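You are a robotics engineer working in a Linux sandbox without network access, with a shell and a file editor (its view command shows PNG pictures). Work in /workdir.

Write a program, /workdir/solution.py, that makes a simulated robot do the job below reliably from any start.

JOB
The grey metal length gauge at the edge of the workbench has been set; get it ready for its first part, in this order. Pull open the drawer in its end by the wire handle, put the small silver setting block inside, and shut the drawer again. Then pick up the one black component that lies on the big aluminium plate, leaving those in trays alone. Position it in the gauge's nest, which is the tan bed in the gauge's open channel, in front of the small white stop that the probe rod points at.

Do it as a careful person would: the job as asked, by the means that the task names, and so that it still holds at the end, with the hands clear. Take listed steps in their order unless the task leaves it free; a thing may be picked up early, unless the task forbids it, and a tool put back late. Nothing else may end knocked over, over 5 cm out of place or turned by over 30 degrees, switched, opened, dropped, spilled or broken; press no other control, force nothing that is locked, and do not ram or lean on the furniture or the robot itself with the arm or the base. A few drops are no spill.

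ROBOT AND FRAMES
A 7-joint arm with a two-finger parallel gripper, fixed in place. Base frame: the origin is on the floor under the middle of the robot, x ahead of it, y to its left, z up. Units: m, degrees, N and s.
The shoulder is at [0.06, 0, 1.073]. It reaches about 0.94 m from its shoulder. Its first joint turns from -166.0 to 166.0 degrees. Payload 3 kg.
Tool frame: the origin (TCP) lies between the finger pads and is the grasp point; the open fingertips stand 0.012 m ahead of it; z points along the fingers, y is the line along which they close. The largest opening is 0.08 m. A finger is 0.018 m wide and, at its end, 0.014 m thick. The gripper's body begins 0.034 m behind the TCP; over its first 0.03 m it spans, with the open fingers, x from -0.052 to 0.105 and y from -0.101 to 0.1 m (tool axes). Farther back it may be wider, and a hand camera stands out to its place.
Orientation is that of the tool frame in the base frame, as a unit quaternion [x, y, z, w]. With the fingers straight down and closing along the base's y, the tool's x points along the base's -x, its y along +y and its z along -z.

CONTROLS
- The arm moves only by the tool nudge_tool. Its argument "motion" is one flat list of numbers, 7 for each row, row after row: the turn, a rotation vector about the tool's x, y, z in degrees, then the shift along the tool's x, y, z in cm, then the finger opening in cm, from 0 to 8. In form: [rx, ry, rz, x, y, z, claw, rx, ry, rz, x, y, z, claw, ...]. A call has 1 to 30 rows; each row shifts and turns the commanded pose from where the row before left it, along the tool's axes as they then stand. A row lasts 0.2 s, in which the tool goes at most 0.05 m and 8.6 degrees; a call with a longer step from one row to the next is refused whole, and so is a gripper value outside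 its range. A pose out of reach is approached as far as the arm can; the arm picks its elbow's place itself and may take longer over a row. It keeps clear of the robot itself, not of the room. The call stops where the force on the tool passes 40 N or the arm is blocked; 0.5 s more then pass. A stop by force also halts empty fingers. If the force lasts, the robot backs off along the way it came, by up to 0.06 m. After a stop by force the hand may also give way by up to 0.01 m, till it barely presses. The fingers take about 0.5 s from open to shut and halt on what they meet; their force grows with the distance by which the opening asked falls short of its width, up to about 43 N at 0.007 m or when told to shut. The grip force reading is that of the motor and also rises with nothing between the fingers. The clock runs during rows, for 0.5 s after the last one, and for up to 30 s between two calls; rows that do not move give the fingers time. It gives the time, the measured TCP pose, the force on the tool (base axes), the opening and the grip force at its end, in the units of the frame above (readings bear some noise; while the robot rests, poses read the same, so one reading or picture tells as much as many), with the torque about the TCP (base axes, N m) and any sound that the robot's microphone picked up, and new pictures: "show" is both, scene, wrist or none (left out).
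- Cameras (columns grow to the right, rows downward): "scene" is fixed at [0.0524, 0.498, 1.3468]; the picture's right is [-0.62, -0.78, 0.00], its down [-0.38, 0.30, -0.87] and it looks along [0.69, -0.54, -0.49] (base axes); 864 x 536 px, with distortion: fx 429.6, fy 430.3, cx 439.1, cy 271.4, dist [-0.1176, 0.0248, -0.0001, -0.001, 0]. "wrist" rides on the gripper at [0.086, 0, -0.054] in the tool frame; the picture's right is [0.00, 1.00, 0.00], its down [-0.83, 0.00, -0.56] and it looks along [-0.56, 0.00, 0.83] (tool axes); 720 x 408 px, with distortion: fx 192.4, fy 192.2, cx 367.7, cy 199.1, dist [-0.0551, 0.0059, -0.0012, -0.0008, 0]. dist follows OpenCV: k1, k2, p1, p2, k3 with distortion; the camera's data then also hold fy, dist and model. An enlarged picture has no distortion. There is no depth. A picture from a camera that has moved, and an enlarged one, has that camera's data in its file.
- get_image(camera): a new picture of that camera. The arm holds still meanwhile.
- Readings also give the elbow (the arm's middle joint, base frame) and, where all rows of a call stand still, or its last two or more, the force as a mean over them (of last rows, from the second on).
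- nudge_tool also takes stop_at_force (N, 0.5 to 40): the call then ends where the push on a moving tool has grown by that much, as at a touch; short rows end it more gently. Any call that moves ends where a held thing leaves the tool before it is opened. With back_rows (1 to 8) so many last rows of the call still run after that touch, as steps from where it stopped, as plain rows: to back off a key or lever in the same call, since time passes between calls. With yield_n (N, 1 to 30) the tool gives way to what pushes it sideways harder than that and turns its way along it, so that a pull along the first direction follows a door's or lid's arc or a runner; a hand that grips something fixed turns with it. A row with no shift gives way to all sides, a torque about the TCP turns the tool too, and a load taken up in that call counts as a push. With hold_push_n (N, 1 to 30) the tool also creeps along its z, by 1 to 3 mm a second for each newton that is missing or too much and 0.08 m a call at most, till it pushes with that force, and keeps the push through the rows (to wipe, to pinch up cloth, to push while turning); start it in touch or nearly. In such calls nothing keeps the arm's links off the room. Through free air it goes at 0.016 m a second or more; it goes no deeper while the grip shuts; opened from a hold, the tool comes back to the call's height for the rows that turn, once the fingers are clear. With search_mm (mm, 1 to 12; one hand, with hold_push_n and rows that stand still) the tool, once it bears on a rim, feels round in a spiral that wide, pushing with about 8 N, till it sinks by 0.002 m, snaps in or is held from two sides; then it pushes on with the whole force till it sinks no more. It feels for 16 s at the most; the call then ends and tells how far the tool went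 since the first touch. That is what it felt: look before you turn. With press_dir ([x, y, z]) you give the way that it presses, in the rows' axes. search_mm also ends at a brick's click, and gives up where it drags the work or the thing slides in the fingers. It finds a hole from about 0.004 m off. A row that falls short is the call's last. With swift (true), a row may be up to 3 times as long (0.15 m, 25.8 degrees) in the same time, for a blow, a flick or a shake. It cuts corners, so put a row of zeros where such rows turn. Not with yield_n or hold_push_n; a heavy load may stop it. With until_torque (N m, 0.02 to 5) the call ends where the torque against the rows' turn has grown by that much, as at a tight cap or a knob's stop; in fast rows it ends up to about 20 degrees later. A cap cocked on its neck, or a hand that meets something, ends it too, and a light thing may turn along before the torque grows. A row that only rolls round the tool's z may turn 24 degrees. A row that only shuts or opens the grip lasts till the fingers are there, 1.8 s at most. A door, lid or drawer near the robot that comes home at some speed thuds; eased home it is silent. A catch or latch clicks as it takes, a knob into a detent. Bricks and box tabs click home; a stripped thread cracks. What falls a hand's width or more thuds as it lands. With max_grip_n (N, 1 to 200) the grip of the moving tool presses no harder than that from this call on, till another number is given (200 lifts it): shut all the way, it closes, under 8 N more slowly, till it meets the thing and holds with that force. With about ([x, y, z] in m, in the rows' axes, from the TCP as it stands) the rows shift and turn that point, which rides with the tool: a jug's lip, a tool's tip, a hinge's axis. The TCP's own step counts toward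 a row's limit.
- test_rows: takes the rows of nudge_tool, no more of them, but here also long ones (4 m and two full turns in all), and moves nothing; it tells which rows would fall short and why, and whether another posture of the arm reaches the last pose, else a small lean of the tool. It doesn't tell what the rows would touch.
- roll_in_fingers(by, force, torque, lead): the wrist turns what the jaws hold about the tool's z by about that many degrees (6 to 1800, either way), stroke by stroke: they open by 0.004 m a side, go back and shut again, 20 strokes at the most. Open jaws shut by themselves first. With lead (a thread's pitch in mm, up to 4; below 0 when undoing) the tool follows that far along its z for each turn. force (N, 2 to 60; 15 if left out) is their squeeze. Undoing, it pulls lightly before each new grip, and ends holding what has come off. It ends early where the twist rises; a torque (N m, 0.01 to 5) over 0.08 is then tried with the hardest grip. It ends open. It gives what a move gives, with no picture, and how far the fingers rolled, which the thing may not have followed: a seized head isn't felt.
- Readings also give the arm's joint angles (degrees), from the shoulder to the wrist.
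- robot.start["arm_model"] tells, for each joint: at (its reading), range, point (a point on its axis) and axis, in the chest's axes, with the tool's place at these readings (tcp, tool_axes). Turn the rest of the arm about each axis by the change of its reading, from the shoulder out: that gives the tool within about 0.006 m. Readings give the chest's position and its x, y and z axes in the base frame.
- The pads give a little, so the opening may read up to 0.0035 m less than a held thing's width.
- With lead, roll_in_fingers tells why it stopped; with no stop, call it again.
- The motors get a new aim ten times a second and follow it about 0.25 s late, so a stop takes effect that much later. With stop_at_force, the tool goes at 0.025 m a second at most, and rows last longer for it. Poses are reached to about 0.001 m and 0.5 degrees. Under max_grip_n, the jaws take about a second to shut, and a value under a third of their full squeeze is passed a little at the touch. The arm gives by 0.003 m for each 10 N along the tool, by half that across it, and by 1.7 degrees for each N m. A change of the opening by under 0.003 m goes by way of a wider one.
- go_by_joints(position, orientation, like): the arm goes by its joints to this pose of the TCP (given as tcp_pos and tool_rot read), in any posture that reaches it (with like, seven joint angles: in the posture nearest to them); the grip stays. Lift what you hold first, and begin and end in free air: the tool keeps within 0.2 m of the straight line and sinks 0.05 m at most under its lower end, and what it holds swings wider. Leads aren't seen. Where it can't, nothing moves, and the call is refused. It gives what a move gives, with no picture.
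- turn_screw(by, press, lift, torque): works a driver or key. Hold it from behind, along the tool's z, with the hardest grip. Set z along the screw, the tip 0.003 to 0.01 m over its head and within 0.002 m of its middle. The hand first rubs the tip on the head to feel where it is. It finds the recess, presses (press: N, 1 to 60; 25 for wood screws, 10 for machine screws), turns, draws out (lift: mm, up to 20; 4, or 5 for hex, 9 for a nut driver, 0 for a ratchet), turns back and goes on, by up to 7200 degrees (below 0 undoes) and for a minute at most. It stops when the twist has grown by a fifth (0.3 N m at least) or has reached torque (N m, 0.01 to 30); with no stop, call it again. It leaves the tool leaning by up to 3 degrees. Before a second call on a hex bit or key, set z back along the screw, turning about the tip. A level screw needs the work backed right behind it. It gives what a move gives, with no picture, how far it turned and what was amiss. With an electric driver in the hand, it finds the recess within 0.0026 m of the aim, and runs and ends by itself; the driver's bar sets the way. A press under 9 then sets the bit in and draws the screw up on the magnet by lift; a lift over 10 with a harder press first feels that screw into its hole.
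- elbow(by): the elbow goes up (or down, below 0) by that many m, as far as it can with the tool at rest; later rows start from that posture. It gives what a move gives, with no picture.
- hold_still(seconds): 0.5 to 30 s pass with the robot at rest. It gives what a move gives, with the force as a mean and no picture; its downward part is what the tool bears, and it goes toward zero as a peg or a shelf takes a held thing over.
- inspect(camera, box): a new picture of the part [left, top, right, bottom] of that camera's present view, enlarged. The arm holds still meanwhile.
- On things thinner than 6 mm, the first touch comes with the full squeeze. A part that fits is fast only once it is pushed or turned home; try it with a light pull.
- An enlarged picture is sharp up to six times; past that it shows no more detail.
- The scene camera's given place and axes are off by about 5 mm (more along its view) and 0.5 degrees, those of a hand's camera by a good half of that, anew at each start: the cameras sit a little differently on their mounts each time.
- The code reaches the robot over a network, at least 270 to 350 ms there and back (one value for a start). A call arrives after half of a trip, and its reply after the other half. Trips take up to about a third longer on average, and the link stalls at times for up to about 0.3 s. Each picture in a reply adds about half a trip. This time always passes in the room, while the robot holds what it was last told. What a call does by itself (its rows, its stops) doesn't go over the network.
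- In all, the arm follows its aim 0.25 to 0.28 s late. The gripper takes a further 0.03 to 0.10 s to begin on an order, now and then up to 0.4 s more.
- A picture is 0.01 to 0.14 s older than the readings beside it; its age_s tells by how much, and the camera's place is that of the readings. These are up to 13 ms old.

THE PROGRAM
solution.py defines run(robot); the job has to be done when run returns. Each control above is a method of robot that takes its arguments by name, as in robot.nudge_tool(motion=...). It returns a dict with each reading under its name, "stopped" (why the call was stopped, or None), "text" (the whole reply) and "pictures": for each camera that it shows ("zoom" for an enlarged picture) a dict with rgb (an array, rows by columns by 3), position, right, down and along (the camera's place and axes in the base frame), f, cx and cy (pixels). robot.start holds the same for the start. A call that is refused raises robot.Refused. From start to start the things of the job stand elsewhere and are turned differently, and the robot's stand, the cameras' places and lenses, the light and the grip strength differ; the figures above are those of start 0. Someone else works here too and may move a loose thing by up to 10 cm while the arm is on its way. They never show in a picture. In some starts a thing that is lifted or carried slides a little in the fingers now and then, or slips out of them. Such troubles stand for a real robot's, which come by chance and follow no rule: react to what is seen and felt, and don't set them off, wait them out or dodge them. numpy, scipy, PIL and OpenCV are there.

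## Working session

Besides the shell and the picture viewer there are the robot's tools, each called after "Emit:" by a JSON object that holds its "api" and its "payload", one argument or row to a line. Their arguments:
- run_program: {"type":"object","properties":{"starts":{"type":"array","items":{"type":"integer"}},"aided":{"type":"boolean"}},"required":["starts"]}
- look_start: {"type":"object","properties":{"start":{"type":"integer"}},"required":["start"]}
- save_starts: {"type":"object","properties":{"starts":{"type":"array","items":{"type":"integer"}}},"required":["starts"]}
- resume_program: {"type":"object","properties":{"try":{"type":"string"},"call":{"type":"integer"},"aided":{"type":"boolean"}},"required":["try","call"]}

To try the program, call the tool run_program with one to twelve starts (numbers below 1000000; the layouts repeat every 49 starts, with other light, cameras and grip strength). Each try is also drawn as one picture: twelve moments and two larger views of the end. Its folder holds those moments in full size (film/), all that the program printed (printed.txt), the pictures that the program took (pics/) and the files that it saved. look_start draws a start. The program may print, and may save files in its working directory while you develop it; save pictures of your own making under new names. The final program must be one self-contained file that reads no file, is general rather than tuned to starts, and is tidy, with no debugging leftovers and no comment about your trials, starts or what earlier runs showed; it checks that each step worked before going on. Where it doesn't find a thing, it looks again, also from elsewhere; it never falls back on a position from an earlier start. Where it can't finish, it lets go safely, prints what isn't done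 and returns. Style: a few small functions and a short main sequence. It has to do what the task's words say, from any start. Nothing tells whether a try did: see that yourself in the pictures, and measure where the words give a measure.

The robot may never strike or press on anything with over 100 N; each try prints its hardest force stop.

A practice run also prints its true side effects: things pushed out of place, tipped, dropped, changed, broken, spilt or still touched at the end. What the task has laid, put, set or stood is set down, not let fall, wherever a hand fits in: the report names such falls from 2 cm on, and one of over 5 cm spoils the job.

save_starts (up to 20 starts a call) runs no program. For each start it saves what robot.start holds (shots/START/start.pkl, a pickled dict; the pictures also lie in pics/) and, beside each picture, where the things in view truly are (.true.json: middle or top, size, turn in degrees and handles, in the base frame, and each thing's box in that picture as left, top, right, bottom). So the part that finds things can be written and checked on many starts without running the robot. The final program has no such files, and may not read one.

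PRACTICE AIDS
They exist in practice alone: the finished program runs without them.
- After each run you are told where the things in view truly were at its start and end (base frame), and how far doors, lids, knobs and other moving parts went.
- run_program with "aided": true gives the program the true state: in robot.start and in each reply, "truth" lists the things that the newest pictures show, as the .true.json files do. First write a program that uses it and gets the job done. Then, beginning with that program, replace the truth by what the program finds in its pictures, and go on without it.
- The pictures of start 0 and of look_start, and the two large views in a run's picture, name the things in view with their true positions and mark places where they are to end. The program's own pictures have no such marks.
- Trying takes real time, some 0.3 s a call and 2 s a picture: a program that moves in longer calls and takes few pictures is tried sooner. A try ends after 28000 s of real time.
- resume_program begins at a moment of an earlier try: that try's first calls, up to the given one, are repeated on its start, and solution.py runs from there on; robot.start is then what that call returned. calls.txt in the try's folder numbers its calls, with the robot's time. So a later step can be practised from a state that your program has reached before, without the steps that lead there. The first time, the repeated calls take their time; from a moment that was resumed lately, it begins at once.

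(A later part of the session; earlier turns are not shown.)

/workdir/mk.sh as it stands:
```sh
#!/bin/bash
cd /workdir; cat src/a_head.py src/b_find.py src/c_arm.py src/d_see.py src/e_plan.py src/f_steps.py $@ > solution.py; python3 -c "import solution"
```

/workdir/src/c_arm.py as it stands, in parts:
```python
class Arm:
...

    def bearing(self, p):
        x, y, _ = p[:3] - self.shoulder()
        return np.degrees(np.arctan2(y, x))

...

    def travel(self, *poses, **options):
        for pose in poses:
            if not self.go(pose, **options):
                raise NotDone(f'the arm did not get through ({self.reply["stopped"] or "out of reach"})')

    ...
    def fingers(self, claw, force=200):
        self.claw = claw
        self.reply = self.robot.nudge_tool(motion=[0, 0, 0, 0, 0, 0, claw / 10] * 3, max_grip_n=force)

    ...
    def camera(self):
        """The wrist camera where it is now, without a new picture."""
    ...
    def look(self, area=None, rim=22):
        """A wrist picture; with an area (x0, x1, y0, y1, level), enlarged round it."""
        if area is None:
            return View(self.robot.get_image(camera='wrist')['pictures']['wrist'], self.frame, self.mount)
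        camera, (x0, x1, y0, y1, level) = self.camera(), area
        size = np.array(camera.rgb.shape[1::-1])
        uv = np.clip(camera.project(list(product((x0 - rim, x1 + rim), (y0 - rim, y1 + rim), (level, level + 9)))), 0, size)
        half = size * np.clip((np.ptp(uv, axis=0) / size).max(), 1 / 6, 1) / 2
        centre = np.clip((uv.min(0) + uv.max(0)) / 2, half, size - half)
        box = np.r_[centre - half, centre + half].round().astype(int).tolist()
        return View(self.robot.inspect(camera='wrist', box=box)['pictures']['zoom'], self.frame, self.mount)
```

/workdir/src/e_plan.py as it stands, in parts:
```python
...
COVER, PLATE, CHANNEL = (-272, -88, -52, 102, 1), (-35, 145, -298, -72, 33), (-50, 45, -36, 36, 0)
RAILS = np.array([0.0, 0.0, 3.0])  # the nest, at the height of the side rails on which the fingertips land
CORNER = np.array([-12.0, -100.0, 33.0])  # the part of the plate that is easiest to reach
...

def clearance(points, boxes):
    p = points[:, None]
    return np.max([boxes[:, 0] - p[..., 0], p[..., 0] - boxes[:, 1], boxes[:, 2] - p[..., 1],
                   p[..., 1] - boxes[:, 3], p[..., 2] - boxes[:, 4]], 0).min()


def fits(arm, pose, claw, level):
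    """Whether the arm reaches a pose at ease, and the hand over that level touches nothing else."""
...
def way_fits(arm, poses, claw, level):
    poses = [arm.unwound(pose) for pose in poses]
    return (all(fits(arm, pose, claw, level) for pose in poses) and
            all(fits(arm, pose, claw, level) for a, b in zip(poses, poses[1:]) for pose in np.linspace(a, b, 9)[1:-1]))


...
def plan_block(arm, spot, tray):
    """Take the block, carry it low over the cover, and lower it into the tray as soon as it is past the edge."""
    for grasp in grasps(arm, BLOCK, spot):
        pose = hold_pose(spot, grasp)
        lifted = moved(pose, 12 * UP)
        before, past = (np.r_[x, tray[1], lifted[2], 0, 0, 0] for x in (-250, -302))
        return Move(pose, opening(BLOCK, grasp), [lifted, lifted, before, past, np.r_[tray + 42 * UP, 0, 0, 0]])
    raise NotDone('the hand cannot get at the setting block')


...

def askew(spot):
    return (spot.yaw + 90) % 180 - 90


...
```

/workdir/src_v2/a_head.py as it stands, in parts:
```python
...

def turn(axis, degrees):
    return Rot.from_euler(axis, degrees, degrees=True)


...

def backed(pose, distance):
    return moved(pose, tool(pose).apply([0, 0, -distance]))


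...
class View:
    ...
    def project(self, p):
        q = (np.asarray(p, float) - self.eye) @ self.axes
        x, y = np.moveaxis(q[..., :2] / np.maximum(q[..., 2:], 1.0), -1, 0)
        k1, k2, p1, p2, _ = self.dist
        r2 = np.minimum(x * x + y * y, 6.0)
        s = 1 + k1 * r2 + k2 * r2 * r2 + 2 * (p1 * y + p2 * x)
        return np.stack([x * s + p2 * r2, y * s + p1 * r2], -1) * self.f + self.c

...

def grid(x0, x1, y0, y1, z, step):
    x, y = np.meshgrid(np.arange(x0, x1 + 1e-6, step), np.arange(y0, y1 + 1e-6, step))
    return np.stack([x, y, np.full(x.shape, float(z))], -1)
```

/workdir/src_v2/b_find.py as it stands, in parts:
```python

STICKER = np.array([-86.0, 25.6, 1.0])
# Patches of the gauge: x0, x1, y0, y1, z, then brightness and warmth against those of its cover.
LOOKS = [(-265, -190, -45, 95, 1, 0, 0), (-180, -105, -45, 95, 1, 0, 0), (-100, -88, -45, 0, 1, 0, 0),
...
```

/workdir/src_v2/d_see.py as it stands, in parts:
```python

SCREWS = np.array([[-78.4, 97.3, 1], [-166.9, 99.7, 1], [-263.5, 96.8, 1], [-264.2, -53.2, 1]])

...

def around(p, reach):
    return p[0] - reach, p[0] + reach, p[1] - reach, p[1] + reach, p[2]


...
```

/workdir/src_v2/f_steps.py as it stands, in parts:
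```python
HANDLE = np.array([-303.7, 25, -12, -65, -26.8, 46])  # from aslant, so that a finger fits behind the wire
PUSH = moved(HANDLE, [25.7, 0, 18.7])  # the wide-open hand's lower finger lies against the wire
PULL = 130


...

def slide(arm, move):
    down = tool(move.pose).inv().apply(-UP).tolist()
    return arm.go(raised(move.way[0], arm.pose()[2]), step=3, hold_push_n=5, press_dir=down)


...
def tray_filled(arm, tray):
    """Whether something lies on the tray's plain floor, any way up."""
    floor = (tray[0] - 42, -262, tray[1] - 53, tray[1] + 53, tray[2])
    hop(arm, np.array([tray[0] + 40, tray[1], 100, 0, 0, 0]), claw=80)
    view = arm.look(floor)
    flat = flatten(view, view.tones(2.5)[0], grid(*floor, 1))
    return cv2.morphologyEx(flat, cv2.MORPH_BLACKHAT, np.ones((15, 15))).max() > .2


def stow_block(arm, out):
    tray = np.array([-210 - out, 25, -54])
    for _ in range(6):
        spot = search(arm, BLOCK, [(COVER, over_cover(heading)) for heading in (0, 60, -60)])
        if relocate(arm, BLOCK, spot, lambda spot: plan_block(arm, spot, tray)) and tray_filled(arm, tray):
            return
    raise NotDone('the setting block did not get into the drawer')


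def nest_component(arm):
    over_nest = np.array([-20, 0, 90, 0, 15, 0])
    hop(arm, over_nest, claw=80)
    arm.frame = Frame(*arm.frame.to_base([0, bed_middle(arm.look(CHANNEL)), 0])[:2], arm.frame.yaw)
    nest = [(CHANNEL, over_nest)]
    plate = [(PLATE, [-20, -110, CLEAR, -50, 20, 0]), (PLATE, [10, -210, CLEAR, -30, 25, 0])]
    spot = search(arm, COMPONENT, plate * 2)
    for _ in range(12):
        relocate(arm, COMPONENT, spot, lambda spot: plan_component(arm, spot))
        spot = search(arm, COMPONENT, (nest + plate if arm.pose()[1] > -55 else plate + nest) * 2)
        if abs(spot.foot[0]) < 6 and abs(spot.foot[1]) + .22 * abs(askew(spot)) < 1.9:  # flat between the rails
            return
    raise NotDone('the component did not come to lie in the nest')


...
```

View /workdir/v/a.png

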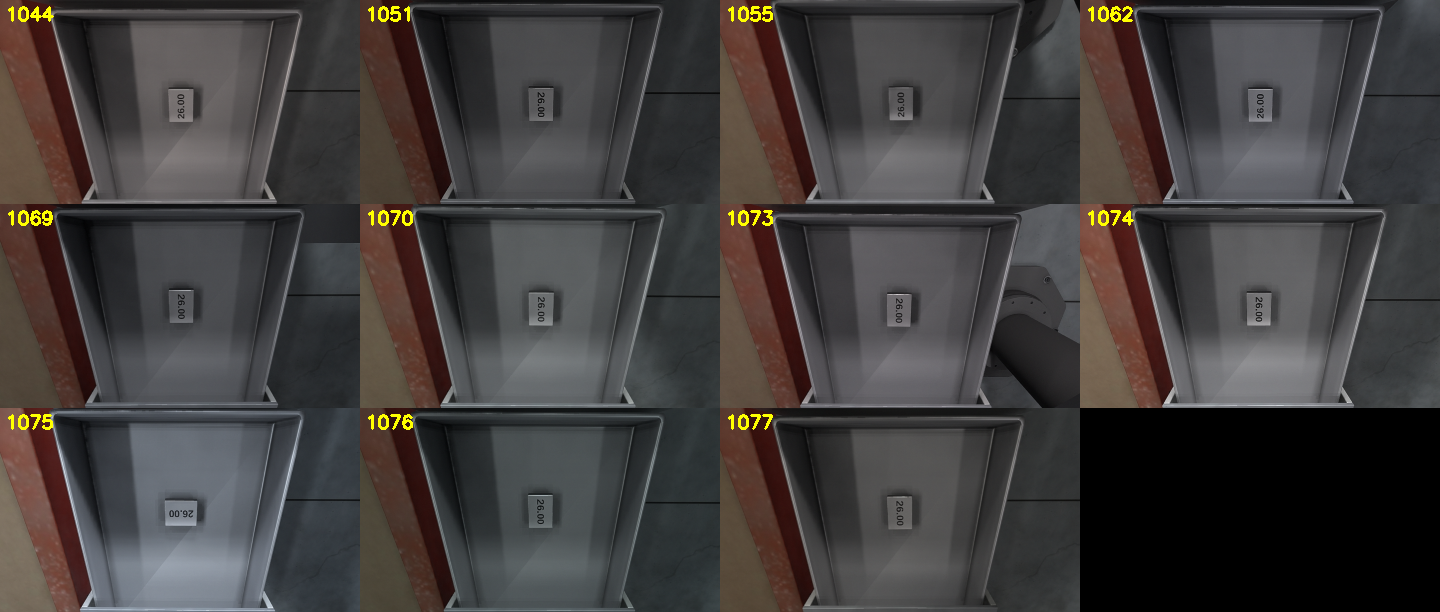

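```bash
cd /workdir; python3 - <<'E'
import re
def edit(f, *pairs, head=None):
    s=open('src/'+f).read().strip('\n')+'\n'
    for a,b in pairs:
        assert a in s,(f,a); s=s.replace(a,b)
    if head: s='\n\n# ---- '+head+' ----\n\n'+s
    open('src/'+f,'w').write(s)
edit('a_head.py',
 ("def turn(axis, degrees):","# ---- Poses, frames and cameras ----\n\ndef turn(axis, degrees):"),
 ("def backed(pose, distance):\n","def backed(pose, distance):\n    \"\"\"The pose drawn back along the fingers.\"\"\"\n"),
 ("def grid(x0, x1, y0, y1, z, step):\n","def grid(x0, x1, y0, y1, z, step):\n    \"\"\"Points over a level area.\"\"\"\n"))
edit('b_find.py', ("STICKER = np.array([-86.0, 25.6, 1.0])\n","STICKER = np.array([-86.0, 25.6, 1.0])  # the yellow label on the gauge's cover\n"), head='Spotting the gauge')
edit('c_arm.py',
 ("    def bearing(self, p):\n","    def bearing(self, p):\n        \"\"\"The heading from the shoulder to a place.\"\"\"\n"),
 ("    def travel(self, *poses, **options):\n","    def travel(self, *poses, **options):\n        \"\"\"Go to one pose after another, each of which has to be reached.\"\"\"\n"),
 ("        uv = np.clip(camera.project(list(product((x0 - rim, x1 + rim), (y0 - rim, y1 + rim), (level, level + 9)))), 0, size)\n",
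  "        corners = list(product((x0 - rim, x1 + rim), (y0 - rim, y1 + rim), (level, level + 9)))\n        uv = np.clip(camera.project(corners), 0, size)\n"),
 head='Moving the arm')
edit('d_see.py',
 ("SCREWS = np.array([[-78.4, 97.3, 1], [-166.9, 99.7, 1], [-263.5, 96.8, 1], [-264.2, -53.2, 1]])","SCREWS = np.array([[-78.4, 97.3, 1], [-166.9, 99.7, 1], [-263.5, 96.8, 1], [-264.2, -53.2, 1]])  # on the cover"),
 ("def around(p, reach):\n","def around(p, reach):\n    \"\"\"The level area round a place.\"\"\"\n"),
 head='Measuring in close pictures')
edit('e_plan.py',
 ("RAILS = np.array(","TRAY = np.array([-210.0, 25.0, -54.0])  # the middle of the shut drawer's floor\nRAILS = np.array("),
 ("for x in (-250, -302))","for x in (COVER[0] + 22, COVER[0] - 30))"),
 ("def clearance(points, boxes):\n","def clearance(points, boxes):\n    \"\"\"How far the nearest of the points keeps from the boxes.\"\"\"\n"),
 ("def askew(spot):\n","def askew(spot):\n    \"\"\"By how much a thing's length is turned against the channel.\"\"\"\n"),
 ("    return (all(fits(arm, pose, claw, level) for pose in poses) and\n            all(fits(arm, pose, claw, level) for a, b in zip(poses, poses[1:]) for pose in np.linspace(a, b, 9)[1:-1]))",
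  "    between = (pose for a, b in zip(poses, poses[1:]) for pose in np.linspace(a, b, 9)[1:-1])\n    return all(fits(arm, pose, claw, level) for pose in chain(poses, between))"),
 head='Planning grasps')
edit('f_steps.py',
 ("HANDLE = np.array([-303.7, 25, -12, -65, -26.8, 46])  # from aslant, so that a finger fits behind the wire","HANDLE = np.array([-303.7, 25, -12, -65, -26.8, 46])  # gripped from aslant, so that a finger fits behind the wire"),
 ("PULL = 130\n","PULL = 130  # how far the drawer is opened\n"),
 ("    tray = np.array([-210 - out, 25, -54])\n","    \"\"\"Put the block into the open drawer, and see that it is there.\"\"\"\n    tray = TRAY - [out, 0, 0]\n"),
 ("floor = (tray[0] - 42, -262, ","floor = (tray[0] - 42, COVER[0] + 10, "),
 ("def slide(arm, move):\n","def slide(arm, move):\n    \"\"\"Press lightly on the thing under the fingertips and draw it along.\"\"\"\n"),
 ("def nest_component(arm):\n","def nest_component(arm):\n    \"\"\"Move the component, looking after each move, till it is seen to lie in the nest.\"\"\"\n"),
 head='The steps')
E
./mk.sh; awk 'length>120{print FILENAME": "FNR": "length}' solution.py; python3 -m pyflakes solution.py 2>&1 | head; python3 -m pycodestyle --max-line-length=120 solution.py 2>&1 | head; wc solution.py; sed -n '/^def open_drawer/,/^def shut_drawer/p' solution.py; ./mk.sh src/dbg.py
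```

```text
python3.13: No module named pyflakes
python3.13: No module named pycodestyle
  699  4491 33102 solution.py
def open_drawer(arm):
    """Grip the wire handle and pull; returns how far the drawer came out."""
    off, aside, out = np.array([-10.3, 0, 12.3]), np.array([35, 0, 35]), 0
    hop(arm, moved(HANDLE, off + aside), claw=13)
    for miss in (0, 0, 1.5, -1.5, 3, -3):
        grip = moved(HANDLE, [miss - out, 0, 0])
        arm.travel(moved(grip, off))
        arm.touch(grip, 6)
        if arm.pose()[2] - grip[2] < 4:
            arm.fingers(0, force=18)
            if arm.width() > 4:
                held = arm.pose()
                arm.go(moved(held, [out - PULL, 0, 0]), step=12, yield_n=4)
                out += held[0] - arm.pose()[0]
            arm.fingers(13)
        arm.go(moved(arm.pose(), off))
        if out > PULL - 20:
            break
    arm.travel(moved(arm.pose(), aside), raised(HANDLE, CLEAR))
    if out <= PULL - 20:
        raise NotDone(f'the drawer came out by {out:.0f} mm only')
    return out


def shut_drawer(arm, out):
```

Emit:
{"api": "run_program", "payload": {
  "starts": [2001,2005,2009,2013,2017,2021,2025,2029,2033,2037,2041,2045]
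}}

```text
start 2001: the program ran to its end; ended at 178 s after 85 calls; force stops 0; side effects: none; picture: runs/033_start2001/film.png
truly, at the start (base frame, m): gauge drawer middle [0.661, 0.193, 0.79], slid to 0.0 (shut 0.0, open 0.15); setting block middle [0.632, 0.143, 0.837], turned -37.0 degrees; finished component middle [0.932, 0.18, 0.868], turned 98.0 degrees; gauge nest top [0.817, 0.315, 0.832], turned 45.0 degrees
truly, at the end (base frame, m): gauge drawer middle [0.661, 0.193, 0.79], slid to 0.0 (shut 0.0, open 0.15); finished component middle [0.815, 0.314, 0.835], turned 135.0 degrees; gauge nest top [0.817, 0.315, 0.832], turned 45.0 degrees; steel rod middle [0.747, 0.273, 0.836], turned 45.0 degrees; gauge probe middle [0.874, 0.372, 0.836], slid to -0.0 (shut 0.0, open 0.036); thin air tube middle [0.741, 0.393, 0.821]; long nylon shim middle [0.948, 0.442, 0.902], turned 45.0 degrees; finished component middle [0.841, 0.15, 0.824], turned 45.0 degrees; finished component middle [0.864, 0.174, 0.807], turned 44.0 degrees; finished component middle [0.787, 0.157, 0.807], turned 46.0 degrees; finished component middle [0.764, 0.134, 0.824], turned 45.0 degrees; finished component middle [0.818, 0.127, 0.824], turned 44.0 degrees; finished component middle [0.895, 0.143, 0.824], turned 46.0 degrees; finished component middle [0.764, 0.134, 0.807], turned 45.0 degrees; finished component middle [0.794, 0.103, 0.824], turned 46.0 degrees; blister tray middle [0.863, 0.082, 0.839], turned 45.0 degrees
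truly, parts that move: gauge drawer slides from 0 (shut) to 150 (open) mm: 0 at the start, 0 to 129.7 on the way, 0 at the end; reset button slides from 0 (shut) to 4 (open) mm: -0 at the start, -0 to -0 on the way, -0 at the end; gauge button slides from 0 (shut) to 4 (open) mm: -0 at the start, -0 to -0 on the way, -0 at the end; nip button slides from 0 (shut) to 4 (open) mm: -0 at the start, -0 to -0 on the way, -0 at the end; bench power switch turns from 0 (shut) to 90 (open) degrees: 90 at the start, 90 to 90 on the way, 90 at the end; gauge probe slides from 0 (shut) to 36 (open) mm: -0 at the start, -0 to -0 on the way, -0 at the end; second far bristle tips slides from 0 (shut) to 28 (open) mm: -0 at the start, -0 to -0 on the way, -0 at the end; second far bristle tuft turns from 0 (shut) to 50 (open) degrees: -0 at the start, -0 to -0 on the way, -0 at the end

start 2005: the program ran to its end; ended at 143 s after 70 calls; force stops 0; side effects: none; picture: runs/033_start2005/film.png
truly, at the start (base frame, m): gauge drawer middle [0.554, -0.181, 0.79], slid to 0.0 (shut 0.0, open 0.15); setting block middle [0.528, -0.113, 0.837], turned -12.0 degrees; finished component middle [0.796, -0.386, 0.868], turned -142.0 degrees; gauge nest top [0.75, -0.205, 0.832], turned 0.0 degrees; nip button middle [0.217, -0.417, 0.837], slid to -0.0 (shut 0.0, open 0.004); gauge button middle [0.267, -0.417, 0.837], slid to -0.0 (shut 0.0, open 0.004); bench power switch middle [0.164, -0.417, 0.84], turned to 90.0 degrees (shut 0.0, open 90.0); reset button middle [0.316, -0.417, 0.837], slid to -0.0 (shut 0.0, open 0.004); ink pad middle [0.205, -0.54, 0.788], turned 0.0 degrees; raw component middle [0.363, -0.53, 0.787], turned 3.0 degrees;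 parts scale middle [0.0, -0.45, 0.789], turned 0.0 degrees; finished component middle [0.552, -0.338, 0.824], turned -1.0 degrees; parts scale tare button middle [0.055, -0.536, 0.799], slid to -0.0 (shut 0.0, open 0.002)
truly, at the end (base frame, m): gauge drawer middle [0.554, -0.181, 0.79], slid to -0.0 (shut 0.0, open 0.15); finished component middle [0.751, -0.204, 0.835], turned -90.0 degrees; gauge nest top [0.75, -0.205, 0.832], turned 0.0 degrees; steel rod middle [0.671, -0.186, 0.836], turned 0.0 degrees; gauge probe middle [0.831, -0.205, 0.836], slid to -0.0 (shut 0.0, open 0.036); thin air tube middle [0.752, -0.096, 0.821]; long nylon shim middle [0.933, -0.208, 0.902], turned 0.0 degrees; finished component middle [0.651, -0.339, 0.824], turned 0.0 degrees; finished component middle [0.684, -0.338, 0.807], turned -1.0 degrees; finished component middle [0.618, -0.296, 0.807], turned 1.0 degrees; finished component middle [0.585, -0.296, 0.824], turned 0.0 degrees; finished component middle [0.618, -0.339, 0.824], turned -1.0 degrees; finished component middle [0.684, -0.382, 0.824], turned 1.0 degrees; finished component middle [0.585, -0.339, 0.824], turned 1.0 degrees; blister tray middle [0.618, -0.402, 0.839], turned 0.0 degrees; finished component middle [0.552, -0.338, 0.824], turned -1.0 degrees
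truly, parts that move: gauge drawer slides from 0 (shut) to 150 (open) mm: 0 at the start, 0 to 130.1 on the way, -0 at the end; nip button slides from 0 (shut) to 4 (open) mm: -0 at the start, -0 to -0 on the way, -0 at the end; gauge button slides from 0 (shut) to 4 (open) mm: -0 at the start, -0 to -0 on the way, -0 at the end; bench power switch turns from 0 (shut) to 90 (open) degrees: 90 at the start, 90 to 90 on the way, 90 at the end; reset button slides from 0 (shut) to 4 (open) mm: -0 at the start, -0 to -0 on the way, -0 at the end; parts scale tare button slides from 0 (shut) to 2 (open) mm: -0 at the start, -0 to -0 on the way, -0 at the end; gauge probe slides from 0 (shut) to 36 (open) mm: -0 at the start, -0 to -0 on the way, -0 at the end; second far bristle tips slides from 0 (shut) to 28 (open) mm: -0 at the start, -0 to -0 on the way, -0 at the end

start 2009: the program ran to its end; ended at 171 s after 85 calls; force stops 0; side effects: none; picture: runs/033_start2009/film.png
truly, at the start (base frame, m): gauge drawer middle [0.554, -0.231, 0.79], slid to 0.0 (shut 0.0, open 0.15); setting block middle [0.495, -0.251, 0.837], turned -6.0 degrees; finished component middle [0.814, -0.371, 0.868], turned -36.0 degrees; gauge nest top [0.75, -0.255, 0.832], turned 0.0 degrees; steel rod middle [0.671, -0.236, 0.836], turned 0.0 degrees; finished component middle [0.585, -0.346, 0.824], turned 0.0 degrees; finished component middle [0.585, -0.346, 0.807], turned 0.0 degrees; thin air tube middle [0.752, -0.146, 0.821]; finished component middle [0.552, -0.388, 0.824], turned -1.0 degrees; finished component middle [0.618, -0.346, 0.807], turned 1.0 degrees
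truly, at the end (base frame, m): gauge drawer middle [0.554, -0.231, 0.79], slid to -0.0 (shut 0.0, open 0.15); finished component middle [0.751, -0.256, 0.835], turned -90.0 degrees; gauge nest top [0.75, -0.255, 0.832], turned 0.0 degrees; steel rod middle [0.671, -0.236, 0.836], turned 0.0 degrees; gauge probe middle [0.831, -0.255, 0.836], slid to -0.0 (shut 0.0, open 0.036); thin air tube middle [0.752, -0.146, 0.821]; long nylon shim middle [0.933, -0.258, 0.902], turned 0.0 degrees; finished component middle [0.651, -0.389, 0.824], turned 0.0 degrees; finished component middle [0.684, -0.388, 0.807], turned -1.0 degrees; finished component middle [0.618, -0.346, 0.807], turned 1.0 degrees; finished component middle [0.585, -0.346, 0.824], turned 0.0 degrees; finished component middle [0.618, -0.389, 0.824], turned -1.0 degrees; finished component middle [0.684, -0.432, 0.824], turned 1.0 degrees; finished component middle [0.585, -0.389, 0.824], turned 1.0 degrees; blister tray middle [0.618, -0.452, 0.839], turned 0.0 degrees; finished component middle [0.552, -0.388, 0.824], turned -1.0 degrees
truly, parts that move: gauge drawer slides from 0 (shut) to 150 (open) mm: 0 at the start, 0 to 127.7 on the way, -0 at the end; reset button slides from 0 (shut) to 4 (open) mm: -0 at the start, -0 to -0 on the way, -0 at the end; gauge button slides from 0 (shut) to 4 (open) mm: -0 at the start, -0 to -0 on the way, -0 at the end; nip button slides from 0 (shut) to 4 (open) mm: -0 at the start, -0 to -0 on the way, -0 at the end; bench power switch turns from 0 (shut) to 90 (open) degrees: 90 at the start, 90 to 90 on the way, 90 at the end; gauge probe slides from 0 (shut) to 36 (open) mm: -0 at the start, -0 to -0 on the way, -0 at the end; second far bristle tips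 slides from 0 (shut) to 28 (open) mm: -0 at the start, -0 to -0 on the way, -0 at the end

start 2013: the program ran to its end; ended at 208 s after 105 calls; force stops 0; side effects: none; picture: runs/033_start2013/film.png
truly, at the start (base frame, m): gauge drawer middle [0.263, -0.52, 0.79], slid to 0.0 (shut 0.0, open 0.15); setting block middle [0.332, -0.578, 0.837], turned -123.0 degrees; finished component middle [0.231, -0.808, 0.868], turned 113.0 degrees; gauge nest top [0.385, -0.675, 0.832], turned -45.0 degrees; steel rod middle [0.343, -0.606, 0.836], turned -45.0 degrees; finished component middle [0.205, -0.623, 0.824], turned -45.0 degrees; finished component middle [0.204, -0.622, 0.807], turned -45.0 degrees; finished component middle [0.151, -0.63, 0.824], turned -46.0 degrees; finished component middle [0.228, -0.646, 0.807], turned -44.0 degrees; finished component middle [0.174, -0.653, 0.824], turned -44.0 degrees; finished component middle [0.197, -0.676, 0.824], turned -46.0 degrees; thin air tube middle [0.464, -0.599, 0.821]; finished component middle [0.12, -0.66, 0.824], turned -44.0 degrees; finished component middle [0.144, -0.683, 0.824], turned -47.0 degrees; finished component middle [0.221, -0.7, 0.824], turned -45.0 degrees; reset button middle [-0.072, -0.518, 0.837], slid to -0.0 (shut 0.0, open 0.004)
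truly, at the end (base frame, m): gauge drawer middle [0.263, -0.52, 0.79], slid to 0.0 (shut 0.0, open 0.15); finished component middle [0.385, -0.674, 0.835], turned 44.0 degrees; gauge nest top [0.385, -0.675, 0.832], turned -45.0 degrees; steel rod middle [0.343, -0.606, 0.836], turned -45.0 degrees; gauge probe middle [0.443, -0.733, 0.836], slid to -0.0 (shut 0.0, open 0.036); thin air tube middle [0.464, -0.599, 0.821]; long nylon shim middle [0.513, -0.806, 0.902], turned -45.0 degrees; finished component middle [0.221, -0.7, 0.824], turned -45.0 degrees; finished component middle [0.244, -0.723, 0.807], turned -46.0 degrees; finished component middle [0.228, -0.646, 0.807], turned -44.0 degrees; finished component middle [0.197, -0.676, 0.824], turned -46.0 degrees; finished component middle [0.213, -0.754, 0.824], turned -44.0 degrees; blister tray middle [0.153, -0.722, 0.839], turned -45.0 degrees; blister tray middle [0.152, -0.722, 0.822], turned -45.0 degrees; finished component middle [0.184, -0.784, 0.807], turned -44.0 degrees; blister tray middle [0.152, -0.722, 0.805], turned -45.0 degrees
truly, parts that move: gauge drawer slides from 0 (shut) to 150 (open) mm: 0 at the start, 0 to 131.4 on the way, 0 at the end; reset button slides from 0 (shut) to 4 (open) mm: -0 at the start, -0 to -0 on the way, -0 at the end; gauge button slides from 0 (shut) to 4 (open) mm: -0 at the start, -0 to -0 on the way, -0 at the end; nip button slides from 0 (shut) to 4 (open) mm: -0 at the start, -0 to -0 on the way, -0 at the end; bench power switch turns from 0 (shut) to 90 (open) degrees: 90 at the start, 90 to 90 on the way, 90 at the end; gauge probe slides from 0 (shut) to 36 (open) mm: -0 at the start, -0 to -0 on the way, -0 at the end; second far bristle tips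 slides from 0 (shut) to 28 (open) mm: -0 at the start, -0 to -0 on the way, -0 at the end; second far bristle tuft turns from 0 (shut) to 50 (open) degrees: -0 at the start, -0 to -0 on the way, -0 at the end

start 2017: the program ran to its end; ended at 153 s after 70 calls; force stops 0; side effects: none; picture: runs/033_start2017/film.png
truly, at the start (base frame, m): gauge drawer middle [0.263, -0.52, 0.79], slid to 0.0 (shut 0.0, open 0.15); setting block middle [0.347, -0.521, 0.837], turned 27.0 degrees; finished component middle [0.278, -0.769, 0.868], turned 88.0 degrees; gauge nest top [0.386, -0.675, 0.832], turned -45.0 degrees; finished component middle [0.205, -0.623, 0.824], turned -45.0 degrees; steel rod middle [0.344, -0.606, 0.836], turned -45.0 degrees; finished component middle [0.151, -0.63, 0.824], turned -46.0 degrees; finished component middle [0.205, -0.622, 0.807], turned -45.0 degrees; reset button middle [-0.071, -0.518, 0.837], slid to -0.0 (shut 0.0, open 0.004); finished component middle [0.174, -0.653, 0.824], turned -44.0 degrees
truly, at the end (base frame, m): gauge drawer middle [0.263, -0.52, 0.79], slid to 0.0 (shut 0.0, open 0.15); finished component middle [0.387, -0.675, 0.835], turned 45.0 degrees; gauge nest top [0.386, -0.675, 0.832], turned -45.0 degrees; steel rod middle [0.344, -0.606, 0.836], turned -45.0 degrees; gauge probe middle [0.443, -0.733, 0.836], slid to -0.0 (shut 0.0, open 0.036); thin air tube middle [0.464, -0.599, 0.821]; long nylon shim middle [0.513, -0.806, 0.902], turned -45.0 degrees; finished component middle [0.221, -0.7, 0.824], turned -45.0 degrees; finished component middle [0.245, -0.723, 0.807], turned -46.0 degrees; finished component middle [0.228, -0.646, 0.807], turned -44.0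 degrees; finished component middle [0.198, -0.676, 0.824], turned -46.0 degrees; finished component middle [0.214, -0.753, 0.824], turned -44.0 degrees; blister tray middle [0.153, -0.722, 0.839], turned -45.0 degrees; blister tray middle [0.152, -0.722, 0.822], turned -45.0 degrees; finished component middle [0.184, -0.784, 0.807], turned -44.0 degrees; blister tray middle [0.152, -0.722, 0.805], turned -45.0 degrees
truly, parts that move: gauge drawer slides from 0 (shut) to 150 (open) mm: 0 at the start, 0 to 129.1 on the way, 0 at the end; reset button slides from 0 (shut) to 4 (open) mm: -0 at the start, -0 to -0 on the way, -0 at the end; gauge button slides from 0 (shut) to 4 (open) mm: -0 at the start, -0 to -0 on the way, -0 at the end; nip button slides from 0 (shut) to 4 (open) mm: -0 at the start, -0 to -0 on the way, -0 at the end; bench power switch turns from 0 (shut) to 90 (open) degrees: 90 at the start, 90 to 90 on the way, 90 at the end; gauge probe slides from 0 (shut) to 36 (open) mm: -0 at the start, -0 to -0 on the way, -0 at the end; second far bristle tips slides from 0 (shut) to 28 (open) mm: -0 at the start, -0 to -0 on the way, -0 at the end; second far bristle tuft turns from 0 (shut) to 50 (open) degrees: -0 at the start, -0 to -0 on the way, -0 at the end

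start 2021: the program ran to its end; ended at 241 s after 106 calls; force stops 0; side effects: none; picture: runs/033_start2021/film.png
truly, at the start (base frame, m): gauge drawer middle [0.193, -0.59, 0.79], slid to 0.0 (shut 0.0, open 0.15); setting block middle [0.258, -0.565, 0.837], turned -32.0 degrees; finished component middle [0.323, -0.877, 0.868], turned 89.0 degrees; gauge nest top [0.315, -0.746, 0.832], turned -45.0 degrees; steel rod middle [0.273, -0.676, 0.836], turned -45.0 degrees; finished component middle [0.134, -0.693, 0.824], turned -45.0 degrees; finished component middle [0.081, -0.7, 0.824], turned -46.0 degrees; finished component middle [0.134, -0.693, 0.807], turned -45.0 degrees; finished component middle [0.104, -0.724, 0.824], turned -44.0 degrees; finished component middle [0.157, -0.716, 0.807], turned -44.0 degrees; finished component middle [0.127, -0.747, 0.824], turned -46.0 degrees; finished component middle [0.05, -0.731, 0.824], turned -44.0 degrees; finished component middle [0.073, -0.754, 0.824], turned -47.0 degrees; finished component middle [0.15, -0.771, 0.824], turned -45.0 degrees; finished component middle [0.02, -0.761, 0.841], turned -46.0 degrees; blister tray middle [0.082, -0.793, 0.839], turned -45.0 degrees
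truly, at the end (base frame, m): finished component middle [0.317, -0.747, 0.835], turned 45.0 degrees; gauge nest top [0.315, -0.746, 0.832], turned -45.0 degrees; steel rod middle [0.273, -0.676, 0.836], turned -45.0 degrees; gauge probe middle [0.372, -0.803, 0.836], slid to -0.0 (shut 0.0, open 0.036); nylon shim middle [0.453, -0.832, 0.902], turned -45.0 degrees; thin air tube middle [0.393, -0.67, 0.821]; nylon shim middle [0.461, -0.839, 0.902], turned -45.0 degrees; long nylon shim middle [0.442, -0.877, 0.902], turned -45.0 degrees; finished component middle [0.15, -0.771, 0.824], turned -45.0 degrees; finished component middle [0.174, -0.793, 0.807], turned -46.0 degrees; finished component middle [0.157, -0.716, 0.807], turned -44.0 degrees; finished component middle [0.127, -0.747, 0.824], turned -46.0 degrees; finished component middle [0.143, -0.824, 0.824], turned -44.0 degrees; blister tray middle [0.082, -0.793, 0.839], turned -45.0 degrees; blister tray middle [0.081, -0.793, 0.822], turned -45.0 degrees; finished component middle [0.113, -0.854, 0.807], turned -44.0 degrees
truly, parts that move: gauge drawer slides from 0 (shut) to 150 (open) mm: 0 at the start, 0 to 131.5 on the way, -0 at the end; reset button slides from 0 (shut) to 4 (open) mm: -0 at the start, -0 to -0 on the way, -0 at the end; gauge button slides from 0 (shut) to 4 (open) mm: -0 at the start, -0 to -0 on the way, -0 at the end; nip button slides from 0 (shut) to 4 (open) mm: -0 at the start, -0 to -0 on the way, -0 at the end; bench power switch turns from 0 (shut) to 90 (open) degrees: 90 at the start, 90 to 90 on the way, 90 at the end; gauge probe slides from 0 (shut) to 36 (open) mm: -0 at the start, -0 to -0 on the way, -0 at the end; second far bristle tips slides from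 0 (shut) to 28 (open) mm: -0 at the start, -0 to -0 on the way, -0 at the end

start 2025: the program ran to its end; ended at 286 s after 161 calls; force stops 0; side effects: none; picture: runs/033_start2025/film.png
truly, at the start (base frame, m): gauge drawer middle [0.131, 0.504, 0.79], slid to 0.0 (shut 0.0, open 0.15); setting block middle [0.157, 0.568, 0.837], turned -117.0 degrees; finished component middle [0.415, 0.727, 0.868], turned -173.0 degrees; gauge nest top [0.155, 0.7, 0.832], turned 90.0 degrees; finished component middle [0.245, 0.535, 0.824], turned 90.0 degrees; steel rod middle [0.135, 0.621, 0.836], turned 90.0 degrees; finished component middle [0.288, 0.502, 0.824], turned 89.0 degrees; finished component middle [0.245, 0.535, 0.807], turned 90.0 degrees; finished component middle [0.288, 0.535, 0.824], turned 91.0 degrees; finished component middle [0.245, 0.568, 0.807], turned 91.0 degrees; finished component middle [0.331, 0.502, 0.824], turned 91.0 degrees; finished component middle [0.288, 0.568, 0.824], turned 89.0 degrees; finished component middle [0.331, 0.535, 0.824], turned 88.0 degrees; finished component middle [0.289, 0.601, 0.824], turned 90.0 degrees; finished component middle [0.374, 0.503, 0.841], turned 89.0 degrees; reset button middle [0.367, 0.266, 0.837], slid to -0.0 (shut 0.0, open 0.004)
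truly, at the end (base frame, m): gauge drawer middle [0.131, 0.504, 0.79], slid to -0.0 (shut 0.0, open 0.15); finished component middle [0.157, 0.701, 0.835], turned 178.0 degrees; gauge nest top [0.155, 0.7, 0.832], turned 90.0 degrees; steel rod middle [0.135, 0.621, 0.836], turned 90.0 degrees; gauge probe middle [0.155, 0.781, 0.836], slid to -0.0 (shut 0.0, open 0.036); thin air tube middle [0.045, 0.702, 0.821]; long nylon shim middle [0.157, 0.883, 0.902], turned 90.0 degrees; finished component middle [0.289, 0.601, 0.824], turned 90.0 degrees; finished component middle [0.288, 0.634, 0.807], turned 89.0 degrees; finished component middle [0.245, 0.568, 0.807], turned 91.0 degrees; finished component middle [0.245, 0.535, 0.824], turned 90.0 degrees; finished component middle [0.288, 0.568, 0.824], turned 89.0 degrees; finished component middle [0.332, 0.634, 0.824], turned 91.0 degrees; finished component middle [0.288, 0.535, 0.824], turned 91.0 degrees; blister tray middle [0.352, 0.569, 0.839], turned 90.0 degrees; finished component middle [0.288, 0.502, 0.824], turned 89.0 degrees
truly, parts that move: gauge drawer slides from 0 (shut) to 150 (open) mm: 0 at the start, 0 to 131.1 on the way, -0 at the end; reset button slides from 0 (shut) to 4 (open) mm: -0 at the start, -0 to -0 on the way, -0 at the end; gauge button slides from 0 (shut) to 4 (open) mm: -0 at the start, -0 to -0 on the way, -0 at the end; nip button slides from 0 (shut) to 4 (open) mm: -0 at the start, -0 to -0 on the way, -0 at the end; bench power switch turns from 0 (shut) to 90 (open) degrees: 90 at the start, 90 to 90 on the way, 90 at the end; gauge probe slides from 0 (shut) to 36 (open) mm: -0 at the start, -0 to -0 on the way, -0 at the end; second far bristle tips slides from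 0 (shut) to 28 (open) mm: -0 at the start, -0 to -0 on the way, -0 at the end; far nipper jaw turns from 0 (shut) to 7 (open) degrees: 7 at the start, 7 to 7 on the way, 7 at the end

start 2029: the program ran to its end; ended at 196 s after 92 calls; force stops 0; side effects: none; picture: runs/033_start2029/film.png
truly, at the start (base frame, m): gauge drawer middle [0.554, -0.181, 0.79], slid to 0.0 (shut 0.0, open 0.15); setting block middle [0.539, -0.144, 0.837], turned -46.0 degrees; finished component middle [0.846, -0.408, 0.868], turned -145.0 degrees; gauge nest top [0.75, -0.205, 0.832], turned 0.0 degrees; steel rod middle [0.671, -0.186, 0.836], turned 0.0 degrees; finished component middle [0.585, -0.296, 0.824], turned 0.0 degrees; finished component middle [0.585, -0.296, 0.807], turned 0.0 degrees; thin air tube middle [0.752, -0.096, 0.821]; finished component middle [0.552, -0.338, 0.824], turned -1.0 degrees
truly, at the end (base frame, m): gauge drawer middle [0.554, -0.181, 0.79], slid to -0.0 (shut 0.0, open 0.15); finished component middle [0.749, -0.205, 0.835], turned -90.0 degrees; gauge nest top [0.75, -0.205, 0.832], turned 0.0 degrees; steel rod middle [0.671, -0.186, 0.836], turned 0.0 degrees; gauge probe middle [0.831, -0.205, 0.836], slid to -0.0 (shut 0.0, open 0.036); thin air tube middle [0.752, -0.096, 0.821]; long nylon shim middle [0.933, -0.208, 0.902], turned 0.0 degrees; finished component middle [0.651, -0.339, 0.824], turned 0.0 degrees; finished component middle [0.684, -0.338, 0.807], turned -1.0 degrees; finished component middle [0.618, -0.296, 0.807], turned 1.0 degrees; finished component middle [0.585, -0.296, 0.824], turned 0.0 degrees; finished component middle [0.618, -0.339, 0.824], turned -1.0 degrees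; finished component middle [0.684, -0.382, 0.824], turned 1.0 degrees; finished component middle [0.585, -0.339, 0.824], turned 1.0 degrees; blister tray middle [0.618, -0.402, 0.839], turned 0.0 degrees; finished component middle [0.552, -0.338, 0.824], turned -1.0 degrees
truly, parts that move: gauge drawer slides from 0 (shut) to 150 (open) mm: 0 at the start, 0 to 130.7 on the way, -0 at the end; reset button slides from 0 (shut) to 4 (open) mm: -0 at the start, -0 to -0 on the way, -0 at the end; gauge button slides from 0 (shut) to 4 (open) mm: -0 at the start, -0 to -0 on the way, -0 at the end; nip button slides from 0 (shut) to 4 (open) mm: -0 at the start, -0 to -0 on the way, -0 at the end; bench power switch turns from 0 (shut) to 90 (open) degrees: 90 at the start, 90 to 90 on the way, 90 at the end; gauge probe slides from 0 (shut) to 36 (open) mm: -0 at the start, -0 to -0 on the way, -0 at the end; second far bristle tips slides from 0 (shut) to 28 (open) mm: -0 at the start, -0 to -0 on the way, -0 at the end; second far bristle tuft turns from 0 (shut) to 50 (open) degrees: -0 at the start, -0 to -0 on the way, -0 at the end

start 2033: the program ran to its end; ended at 178 s after 87 calls; force stops 0; side effects: none; picture: runs/033_start2033/film.png
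truly, at the start (base frame, m): gauge drawer middle [0.193, -0.449, 0.79], slid to 0.0 (shut 0.0, open 0.15); setting block middle [0.165, -0.452, 0.837], turned -5.0 degrees; gauge drawer tray top [0.183, -0.439, 0.778], turned -45.0 degrees; finished component middle [0.234, -0.786, 0.868], turned 104.0 degrees; gauge nest top [0.315, -0.604, 0.832], turned -45.0 degrees; thin air tube middle [0.393, -0.528, 0.821]; steel rod middle [0.273, -0.535, 0.836], turned -45.0 degrees; finished component middle [0.134, -0.552, 0.824], turned -45.0 degrees; finished component middle [0.134, -0.552, 0.807], turned -45.0 degrees; finished component middle [0.157, -0.575, 0.807], turned -44.0 degrees; gauge probe middle [0.372, -0.662, 0.836], slid to -0.0 (shut 0.0, open 0.036); nylon shim middle [0.453, -0.691, 0.902], turned -45.0 degrees; nylon shim middle [0.461, -0.697, 0.902], turned -45.0 degrees; finished component middle [0.08, -0.559, 0.824], turned -46.0 degrees; finished component middle [0.104, -0.582, 0.824], turned -44.0 degrees; finished component middle [0.127, -0.606, 0.824], turned -46.0 degrees
truly, at the end (base frame, m): gauge drawer middle [0.193, -0.449, 0.79], slid to -0.0 (shut 0.0, open 0.15); finished component middle [0.316, -0.604, 0.835], turned -135.0 degrees; gauge nest top [0.315, -0.604, 0.832], turned -45.0 degrees; steel rod middle [0.273, -0.535, 0.836], turned -45.0 degrees; gauge probe middle [0.372, -0.662, 0.836], slid to -0.0 (shut 0.0, open 0.036); thin air tube middle [0.393, -0.528, 0.821]; long nylon shim middle [0.442, -0.735, 0.902], turned -45.0 degrees; finished component middle [0.15, -0.629, 0.824], turned -45.0 degrees; finished component middle [0.174, -0.652, 0.807], turned -46.0 degrees; finished component middle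 [0.157, -0.575, 0.807], turned -44.0 degrees; finished component middle [0.134, -0.552, 0.824], turned -45.0 degrees; finished component middle [0.127, -0.606, 0.824], turned -46.0 degrees; finished component middle [0.143, -0.683, 0.824], turned -44.0 degrees; finished component middle [0.134, -0.552, 0.807], turned -45.0 degrees; finished component middle [0.104, -0.582, 0.824], turned -44.0 degrees; blister tray middle [0.082, -0.651, 0.839], turned -45.0 degrees
truly, parts that move: gauge drawer slides from 0 (shut) to 150 (open) mm: 0 at the start, 0 to 129.3 on the way, -0 at the end; gauge probe slides from 0 (shut) to 36 (open) mm: -0 at the start, -0 to -0 on the way, -0 at the end; reset button slides from 0 (shut) to 4 (open) mm: -0 at the start, -0 to -0 on the way, -0 at the end; gauge button slides from 0 (shut) to 4 (open) mm: -0 at the start, -0 to -0 on the way, -0 at the end; nip button slides from 0 (shut) to 4 (open) mm: -0 at the start, -0 to -0 on the way, -0 at the end; bench power switch turns from 0 (shut) to 90 (open) degrees: 90 at the start, 90 to 90 on the way, 90 at the end; second far bristle tips slides from 0 (shut) to 28 (open) mm: -0 at the start, -0 to -0 on the way, -0 at the end; second far bristle tuft turns from 0 (shut) to 50 (open) degrees: -0 at the start, -0 to -0 on the way, -0 at the end

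start 2037: the program ran to its end; ended at 223 s after 122 calls; force stops 0; side effects: none; picture: runs/033_start2037/film.png
truly, at the start (base frame, m): gauge drawer middle [0.131, 0.504, 0.79], slid to 0.0 (shut 0.0, open 0.15); setting block middle [0.164, 0.494, 0.837], turned 61.0 degrees; finished component middle [0.355, 0.785, 0.868], turned -148.0 degrees; gauge nest top [0.155, 0.7, 0.832], turned 90.0 degrees; reset button middle [0.367, 0.266, 0.837], slid to -0.0 (shut 0.0, open 0.004); gauge button middle [0.367, 0.217, 0.837], slid to -0.0 (shut 0.0, open 0.004); nip button middle [0.367, 0.167, 0.837], slid to -0.0 (shut 0.0, open 0.004); second left bristle tips middle [0.482, 0.535, 0.928], slid to -0.0 (shut 0.0, open 0.028); first far bristle tips middle [0.454, 0.55, 0.928], slid to -0.0 (shut 0.0, open 0.028); bench power switch middle [0.367, 0.115, 0.84], turned to 90.0 degrees (shut 0.0, open 90.0); first left bristle tips middle [0.517, 0.531, 0.928], slid to -0.0 (shut 0.0, open 0.028); second left bristle tuft middle [0.482, 0.535, 0.896], turned to 0.0 degrees (shut 0.0, open 50.0); finished component middle [0.374, 0.503, 0.841], turned 89.0 degrees; first far bristle tuft middle [0.454, 0.55, 0.895], turned to -0.0 degrees (shut 0.0, open 50.0); raw component middle [0.48, 0.313, 0.787], turned 93.0 degrees; finished component middle [0.417, 0.503, 0.841], turned 90.0 degrees
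truly, at the end (base frame, m): gauge drawer middle [0.131, 0.504, 0.79], slid to -0.0 (shut 0.0, open 0.15); finished component middle [0.153, 0.7, 0.835], turned 179.0 degrees; gauge nest top [0.155, 0.7, 0.832], turned 90.0 degrees; steel rod middle [0.135, 0.621, 0.836], turned 90.0 degrees; gauge probe middle [0.155, 0.781, 0.836], slid to -0.0 (shut 0.0, open 0.036); nylon shim middle [0.118, 0.859, 0.902], turned 90.0 degrees; thin air tube middle [0.045, 0.702, 0.821]; nylon shim middle [0.118, 0.869, 0.902], turned 90.0 degrees; long nylon shim middle [0.157, 0.883, 0.902], turned 90.0 degrees; finished component middle [0.289, 0.601, 0.824], turned 90.0 degrees; finished component middle [0.288, 0.634, 0.807], turned 89.0 degrees; finished component middle [0.245, 0.568, 0.807], turned 91.0 degrees; finished component middle [0.288, 0.568, 0.824], turned 89.0 degrees; finished component middle [0.332, 0.634, 0.824], turned 91.0 degrees; blister tray middle [0.352, 0.569, 0.839], turned 90.0 degrees; finished component middle [0.288, 0.502, 0.824], turned 89.0 degrees
truly, parts that move: gauge drawer slides from 0 (shut) to 150 (open) mm: 0 at the start, 0 to 130.3 on the way, -0 at the end; reset button slides from 0 (shut) to 4 (open) mm: -0 at the start, -0 to -0 on the way, -0 at the end; gauge button slides from 0 (shut) to 4 (open) mm: -0 at the start, -0 to -0 on the way, -0 at the end; nip button slides from 0 (shut) to 4 (open) mm: -0 at the start, -0 to -0 on the way, -0 at the end; second left bristle tips slides from 0 (shut) to 28 (open) mm: -0 at the start, -0 to -0 on the way, -0 at the end; first far bristle tips slides from 0 (shut) to 28 (open) mm: -0 at the start, -0 to -0 on the way, -0 at the end; bench power switch turns from 0 (shut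) to 90 (open) degrees: 90 at the start, 90 to 90 on the way, 90 at the end; first left bristle tips slides from 0 (shut) to 28 (open) mm: -0 at the start, -0 to -0 on the way, -0 at the end

start 2041: the program ran to its end; ended at 184 s after 87 calls; force stops 0; side effects: none; picture: runs/033_start2041/film.png
truly, at the start (base frame, m): gauge drawer middle [0.181, 0.454, 0.79], slid to 0.0 (shut 0.0, open 0.15); setting block middle [0.17, 0.449, 0.837], turned -166.0 degrees; finished component middle [0.439, 0.779, 0.868], turned 31.0 degrees; gauge nest top [0.205, 0.65, 0.832], turned 90.0 degrees; steel rod middle [0.185, 0.571, 0.836], turned 90.0 degrees; finished component middle [0.295, 0.485, 0.824], turned 90.0 degrees; finished component middle [0.295, 0.485, 0.807], turned 90.0 degrees; finished component middle [0.338, 0.452, 0.824], turned 89.0 degrees; finished component middle [0.338, 0.485, 0.824], turned 91.0 degrees; finished component middle [0.295, 0.518, 0.807], turned 91.0 degrees; finished component middle [0.338, 0.518, 0.824], turned 89.0 degrees; finished component middle [0.339, 0.551, 0.824], turned 90.0 degrees; finished component middle [0.381, 0.452, 0.824], turned 91.0 degrees; finished component middle [0.381, 0.485, 0.824], turned 88.0 degrees; blister tray middle [0.402, 0.519, 0.839], turned 90.0 degrees; finished component middle [0.424, 0.453, 0.841], turned 89.0 degrees
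truly, at the end (base frame, m): finished component middle [0.204, 0.651, 0.835], turned 179.0 degrees; gauge nest top [0.205, 0.65, 0.832], turned 90.0 degrees; steel rod middle [0.185, 0.571, 0.836], turned 90.0 degrees; gauge probe middle [0.205, 0.731, 0.836], slid to -0.0 (shut 0.0, open 0.036); nylon shim middle [0.168, 0.809, 0.902], turned 90.0 degrees; thin air tube middle [0.095, 0.652, 0.821]; nylon shim middle [0.168, 0.819, 0.902], turned 90.0 degrees; long nylon shim middle [0.207, 0.833, 0.902], turned 90.0 degrees; finished component middle [0.339, 0.551, 0.824], turned 90.0 degrees; finished component middle [0.338, 0.584, 0.807], turned 89.0 degrees; finished component middle [0.295, 0.518, 0.807], turned 91.0 degrees; finished component middle [0.338, 0.518, 0.824], turned 89.0 degrees; finished component middle [0.382, 0.584, 0.824], turned 91.0 degrees; blister tray middle [0.402, 0.519, 0.839], turned 90.0 degrees; blister tray middle [0.403, 0.518, 0.822], turned 90.0 degrees; finished component middle [0.424, 0.584, 0.807], turned 91.0 degrees
truly, parts that move: gauge drawer slides from 0 (shut) to 150 (open) mm: 0 at the start, 0 to 131.9 on the way, 0 at the end; reset button slides from 0 (shut) to 4 (open) mm: -0 at the start, -0 to -0 on the way, -0 at the end; gauge button slides from 0 (shut) to 4 (open) mm: -0 at the start, -0 to -0 on the way, -0 at the end; nip button slides from 0 (shut) to 4 (open) mm: -0 at the start, -0 to -0 on the way, -0 at the end; bench power switch turns from 0 (shut) to 90 (open) degrees: 90 at the start, 90 to 90 on the way, 90 at the end; gauge probe slides from 0 (shut) to 36 (open) mm: -0 at the start, -0 to -0 on the way, -0 at the end; second far bristle tips slides from 0 (shut) to 28 (open) mm: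 -0 at the start, -0 to -0 on the way, -0 at the end; far nipper jaw turns from 0 (shut) to 7 (open) degrees: 7 at the start, 7 to 7 on the way, 7 at the end

start 2045: the program ran to its end; ended at 146 s after 70 calls; force stops 0; side effects: none; picture: runs/033_start2045/film.png
truly, at the start (base frame, m): gauge drawer middle [0.591, 0.263, 0.79], slid to 0.0 (shut 0.0, open 0.15); setting block middle [0.535, 0.257, 0.837], turned 5.0 degrees; finished component middle [0.867, 0.259, 0.868], turned 134.0 degrees; gauge nest top [0.746, 0.385, 0.832], turned 45.0 degrees; steel rod middle [0.676, 0.343, 0.836], turned 45.0 degrees; finished component middle [0.693, 0.205, 0.824], turned 45.0 degrees; finished component middle [0.693, 0.204, 0.807], turned 45.0 degrees; finished component middle [0.7, 0.151, 0.824], turned 44.0 degrees; finished component middle [0.716, 0.228, 0.807], turned 46.0 degrees; finished component middle [0.724, 0.174, 0.824], turned 46.0 degrees; finished component middle [0.747, 0.197, 0.824], turned 44.0 degrees; thin air tube middle [0.67, 0.464, 0.821]; finished component middle [0.731, 0.12, 0.824], turned 46.0 degrees; finished component middle [0.771, 0.221, 0.824], turned 45.0 degrees; finished component middle [0.754, 0.144, 0.824], turned 43.0 degrees; finished component middle [0.761, 0.091, 0.841], turned 44.0 degrees
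truly, at the end (base frame, m): gauge drawer middle [0.591, 0.263, 0.79], slid to 0.0 (shut 0.0, open 0.15); finished component middle [0.745, 0.384, 0.835], turned 135.0 degrees; gauge nest top [0.746, 0.385, 0.832], turned 45.0 degrees; steel rod middle [0.676, 0.343, 0.836], turned 45.0 degrees; gauge probe middle [0.803, 0.443, 0.836], slid to -0.0 (shut 0.0, open 0.036); thin air tube middle [0.67, 0.464, 0.821]; long nylon shim middle [0.877, 0.512, 0.902], turned 45.0 degrees; finished component middle [0.771, 0.221, 0.824], turned 45.0 degrees; finished component middle [0.793, 0.244, 0.807], turned 44.0 degrees; finished component middle [0.716, 0.228, 0.807], turned 46.0 degrees; finished component middle [0.693, 0.205, 0.824], turned 45.0 degrees; finished component middle [0.747, 0.197, 0.824], turned 44.0 degrees; finished component middle [0.824, 0.213, 0.824], turned 46.0 degrees; finished component middle [0.693, 0.204, 0.807], turned 45.0 degrees; finished component middle [0.724, 0.174, 0.824], turned 46.0 degrees; blister tray middle [0.793, 0.153, 0.839], turned 45.0 degrees
truly, parts that move: gauge drawer slides from 0 (shut) to 150 (open) mm: 0 at the start, 0 to 131.5 on the way, 0 at the end; reset button slides from 0 (shut) to 4 (open) mm: -0 at the start, -0 to -0 on the way, -0 at the end; gauge button slides from 0 (shut) to 4 (open) mm: -0 at the start, -0 to -0 on the way, -0 at the end; nip button slides from 0 (shut) to 4 (open) mm: -0 at the start, -0 to -0 on the way, -0 at the end; bench power switch turns from 0 (shut) to 90 (open) degrees: 90 at the start, 90 to 90 on the way, 90 at the end; gauge probe slides from 0 (shut) to 36 (open) mm: -0 at the start, -0 to -0 on the way, -0 at the end; second far bristle tips slides from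 0 (shut) to 28 (open) mm: -0 at the start, -0 to -0 on the way, -0 at the end; second far bristle tuft turns from 0 (shut) to 50 (open) degrees: -0 at the start, -0 to -0 on the way, -0 at the end
```

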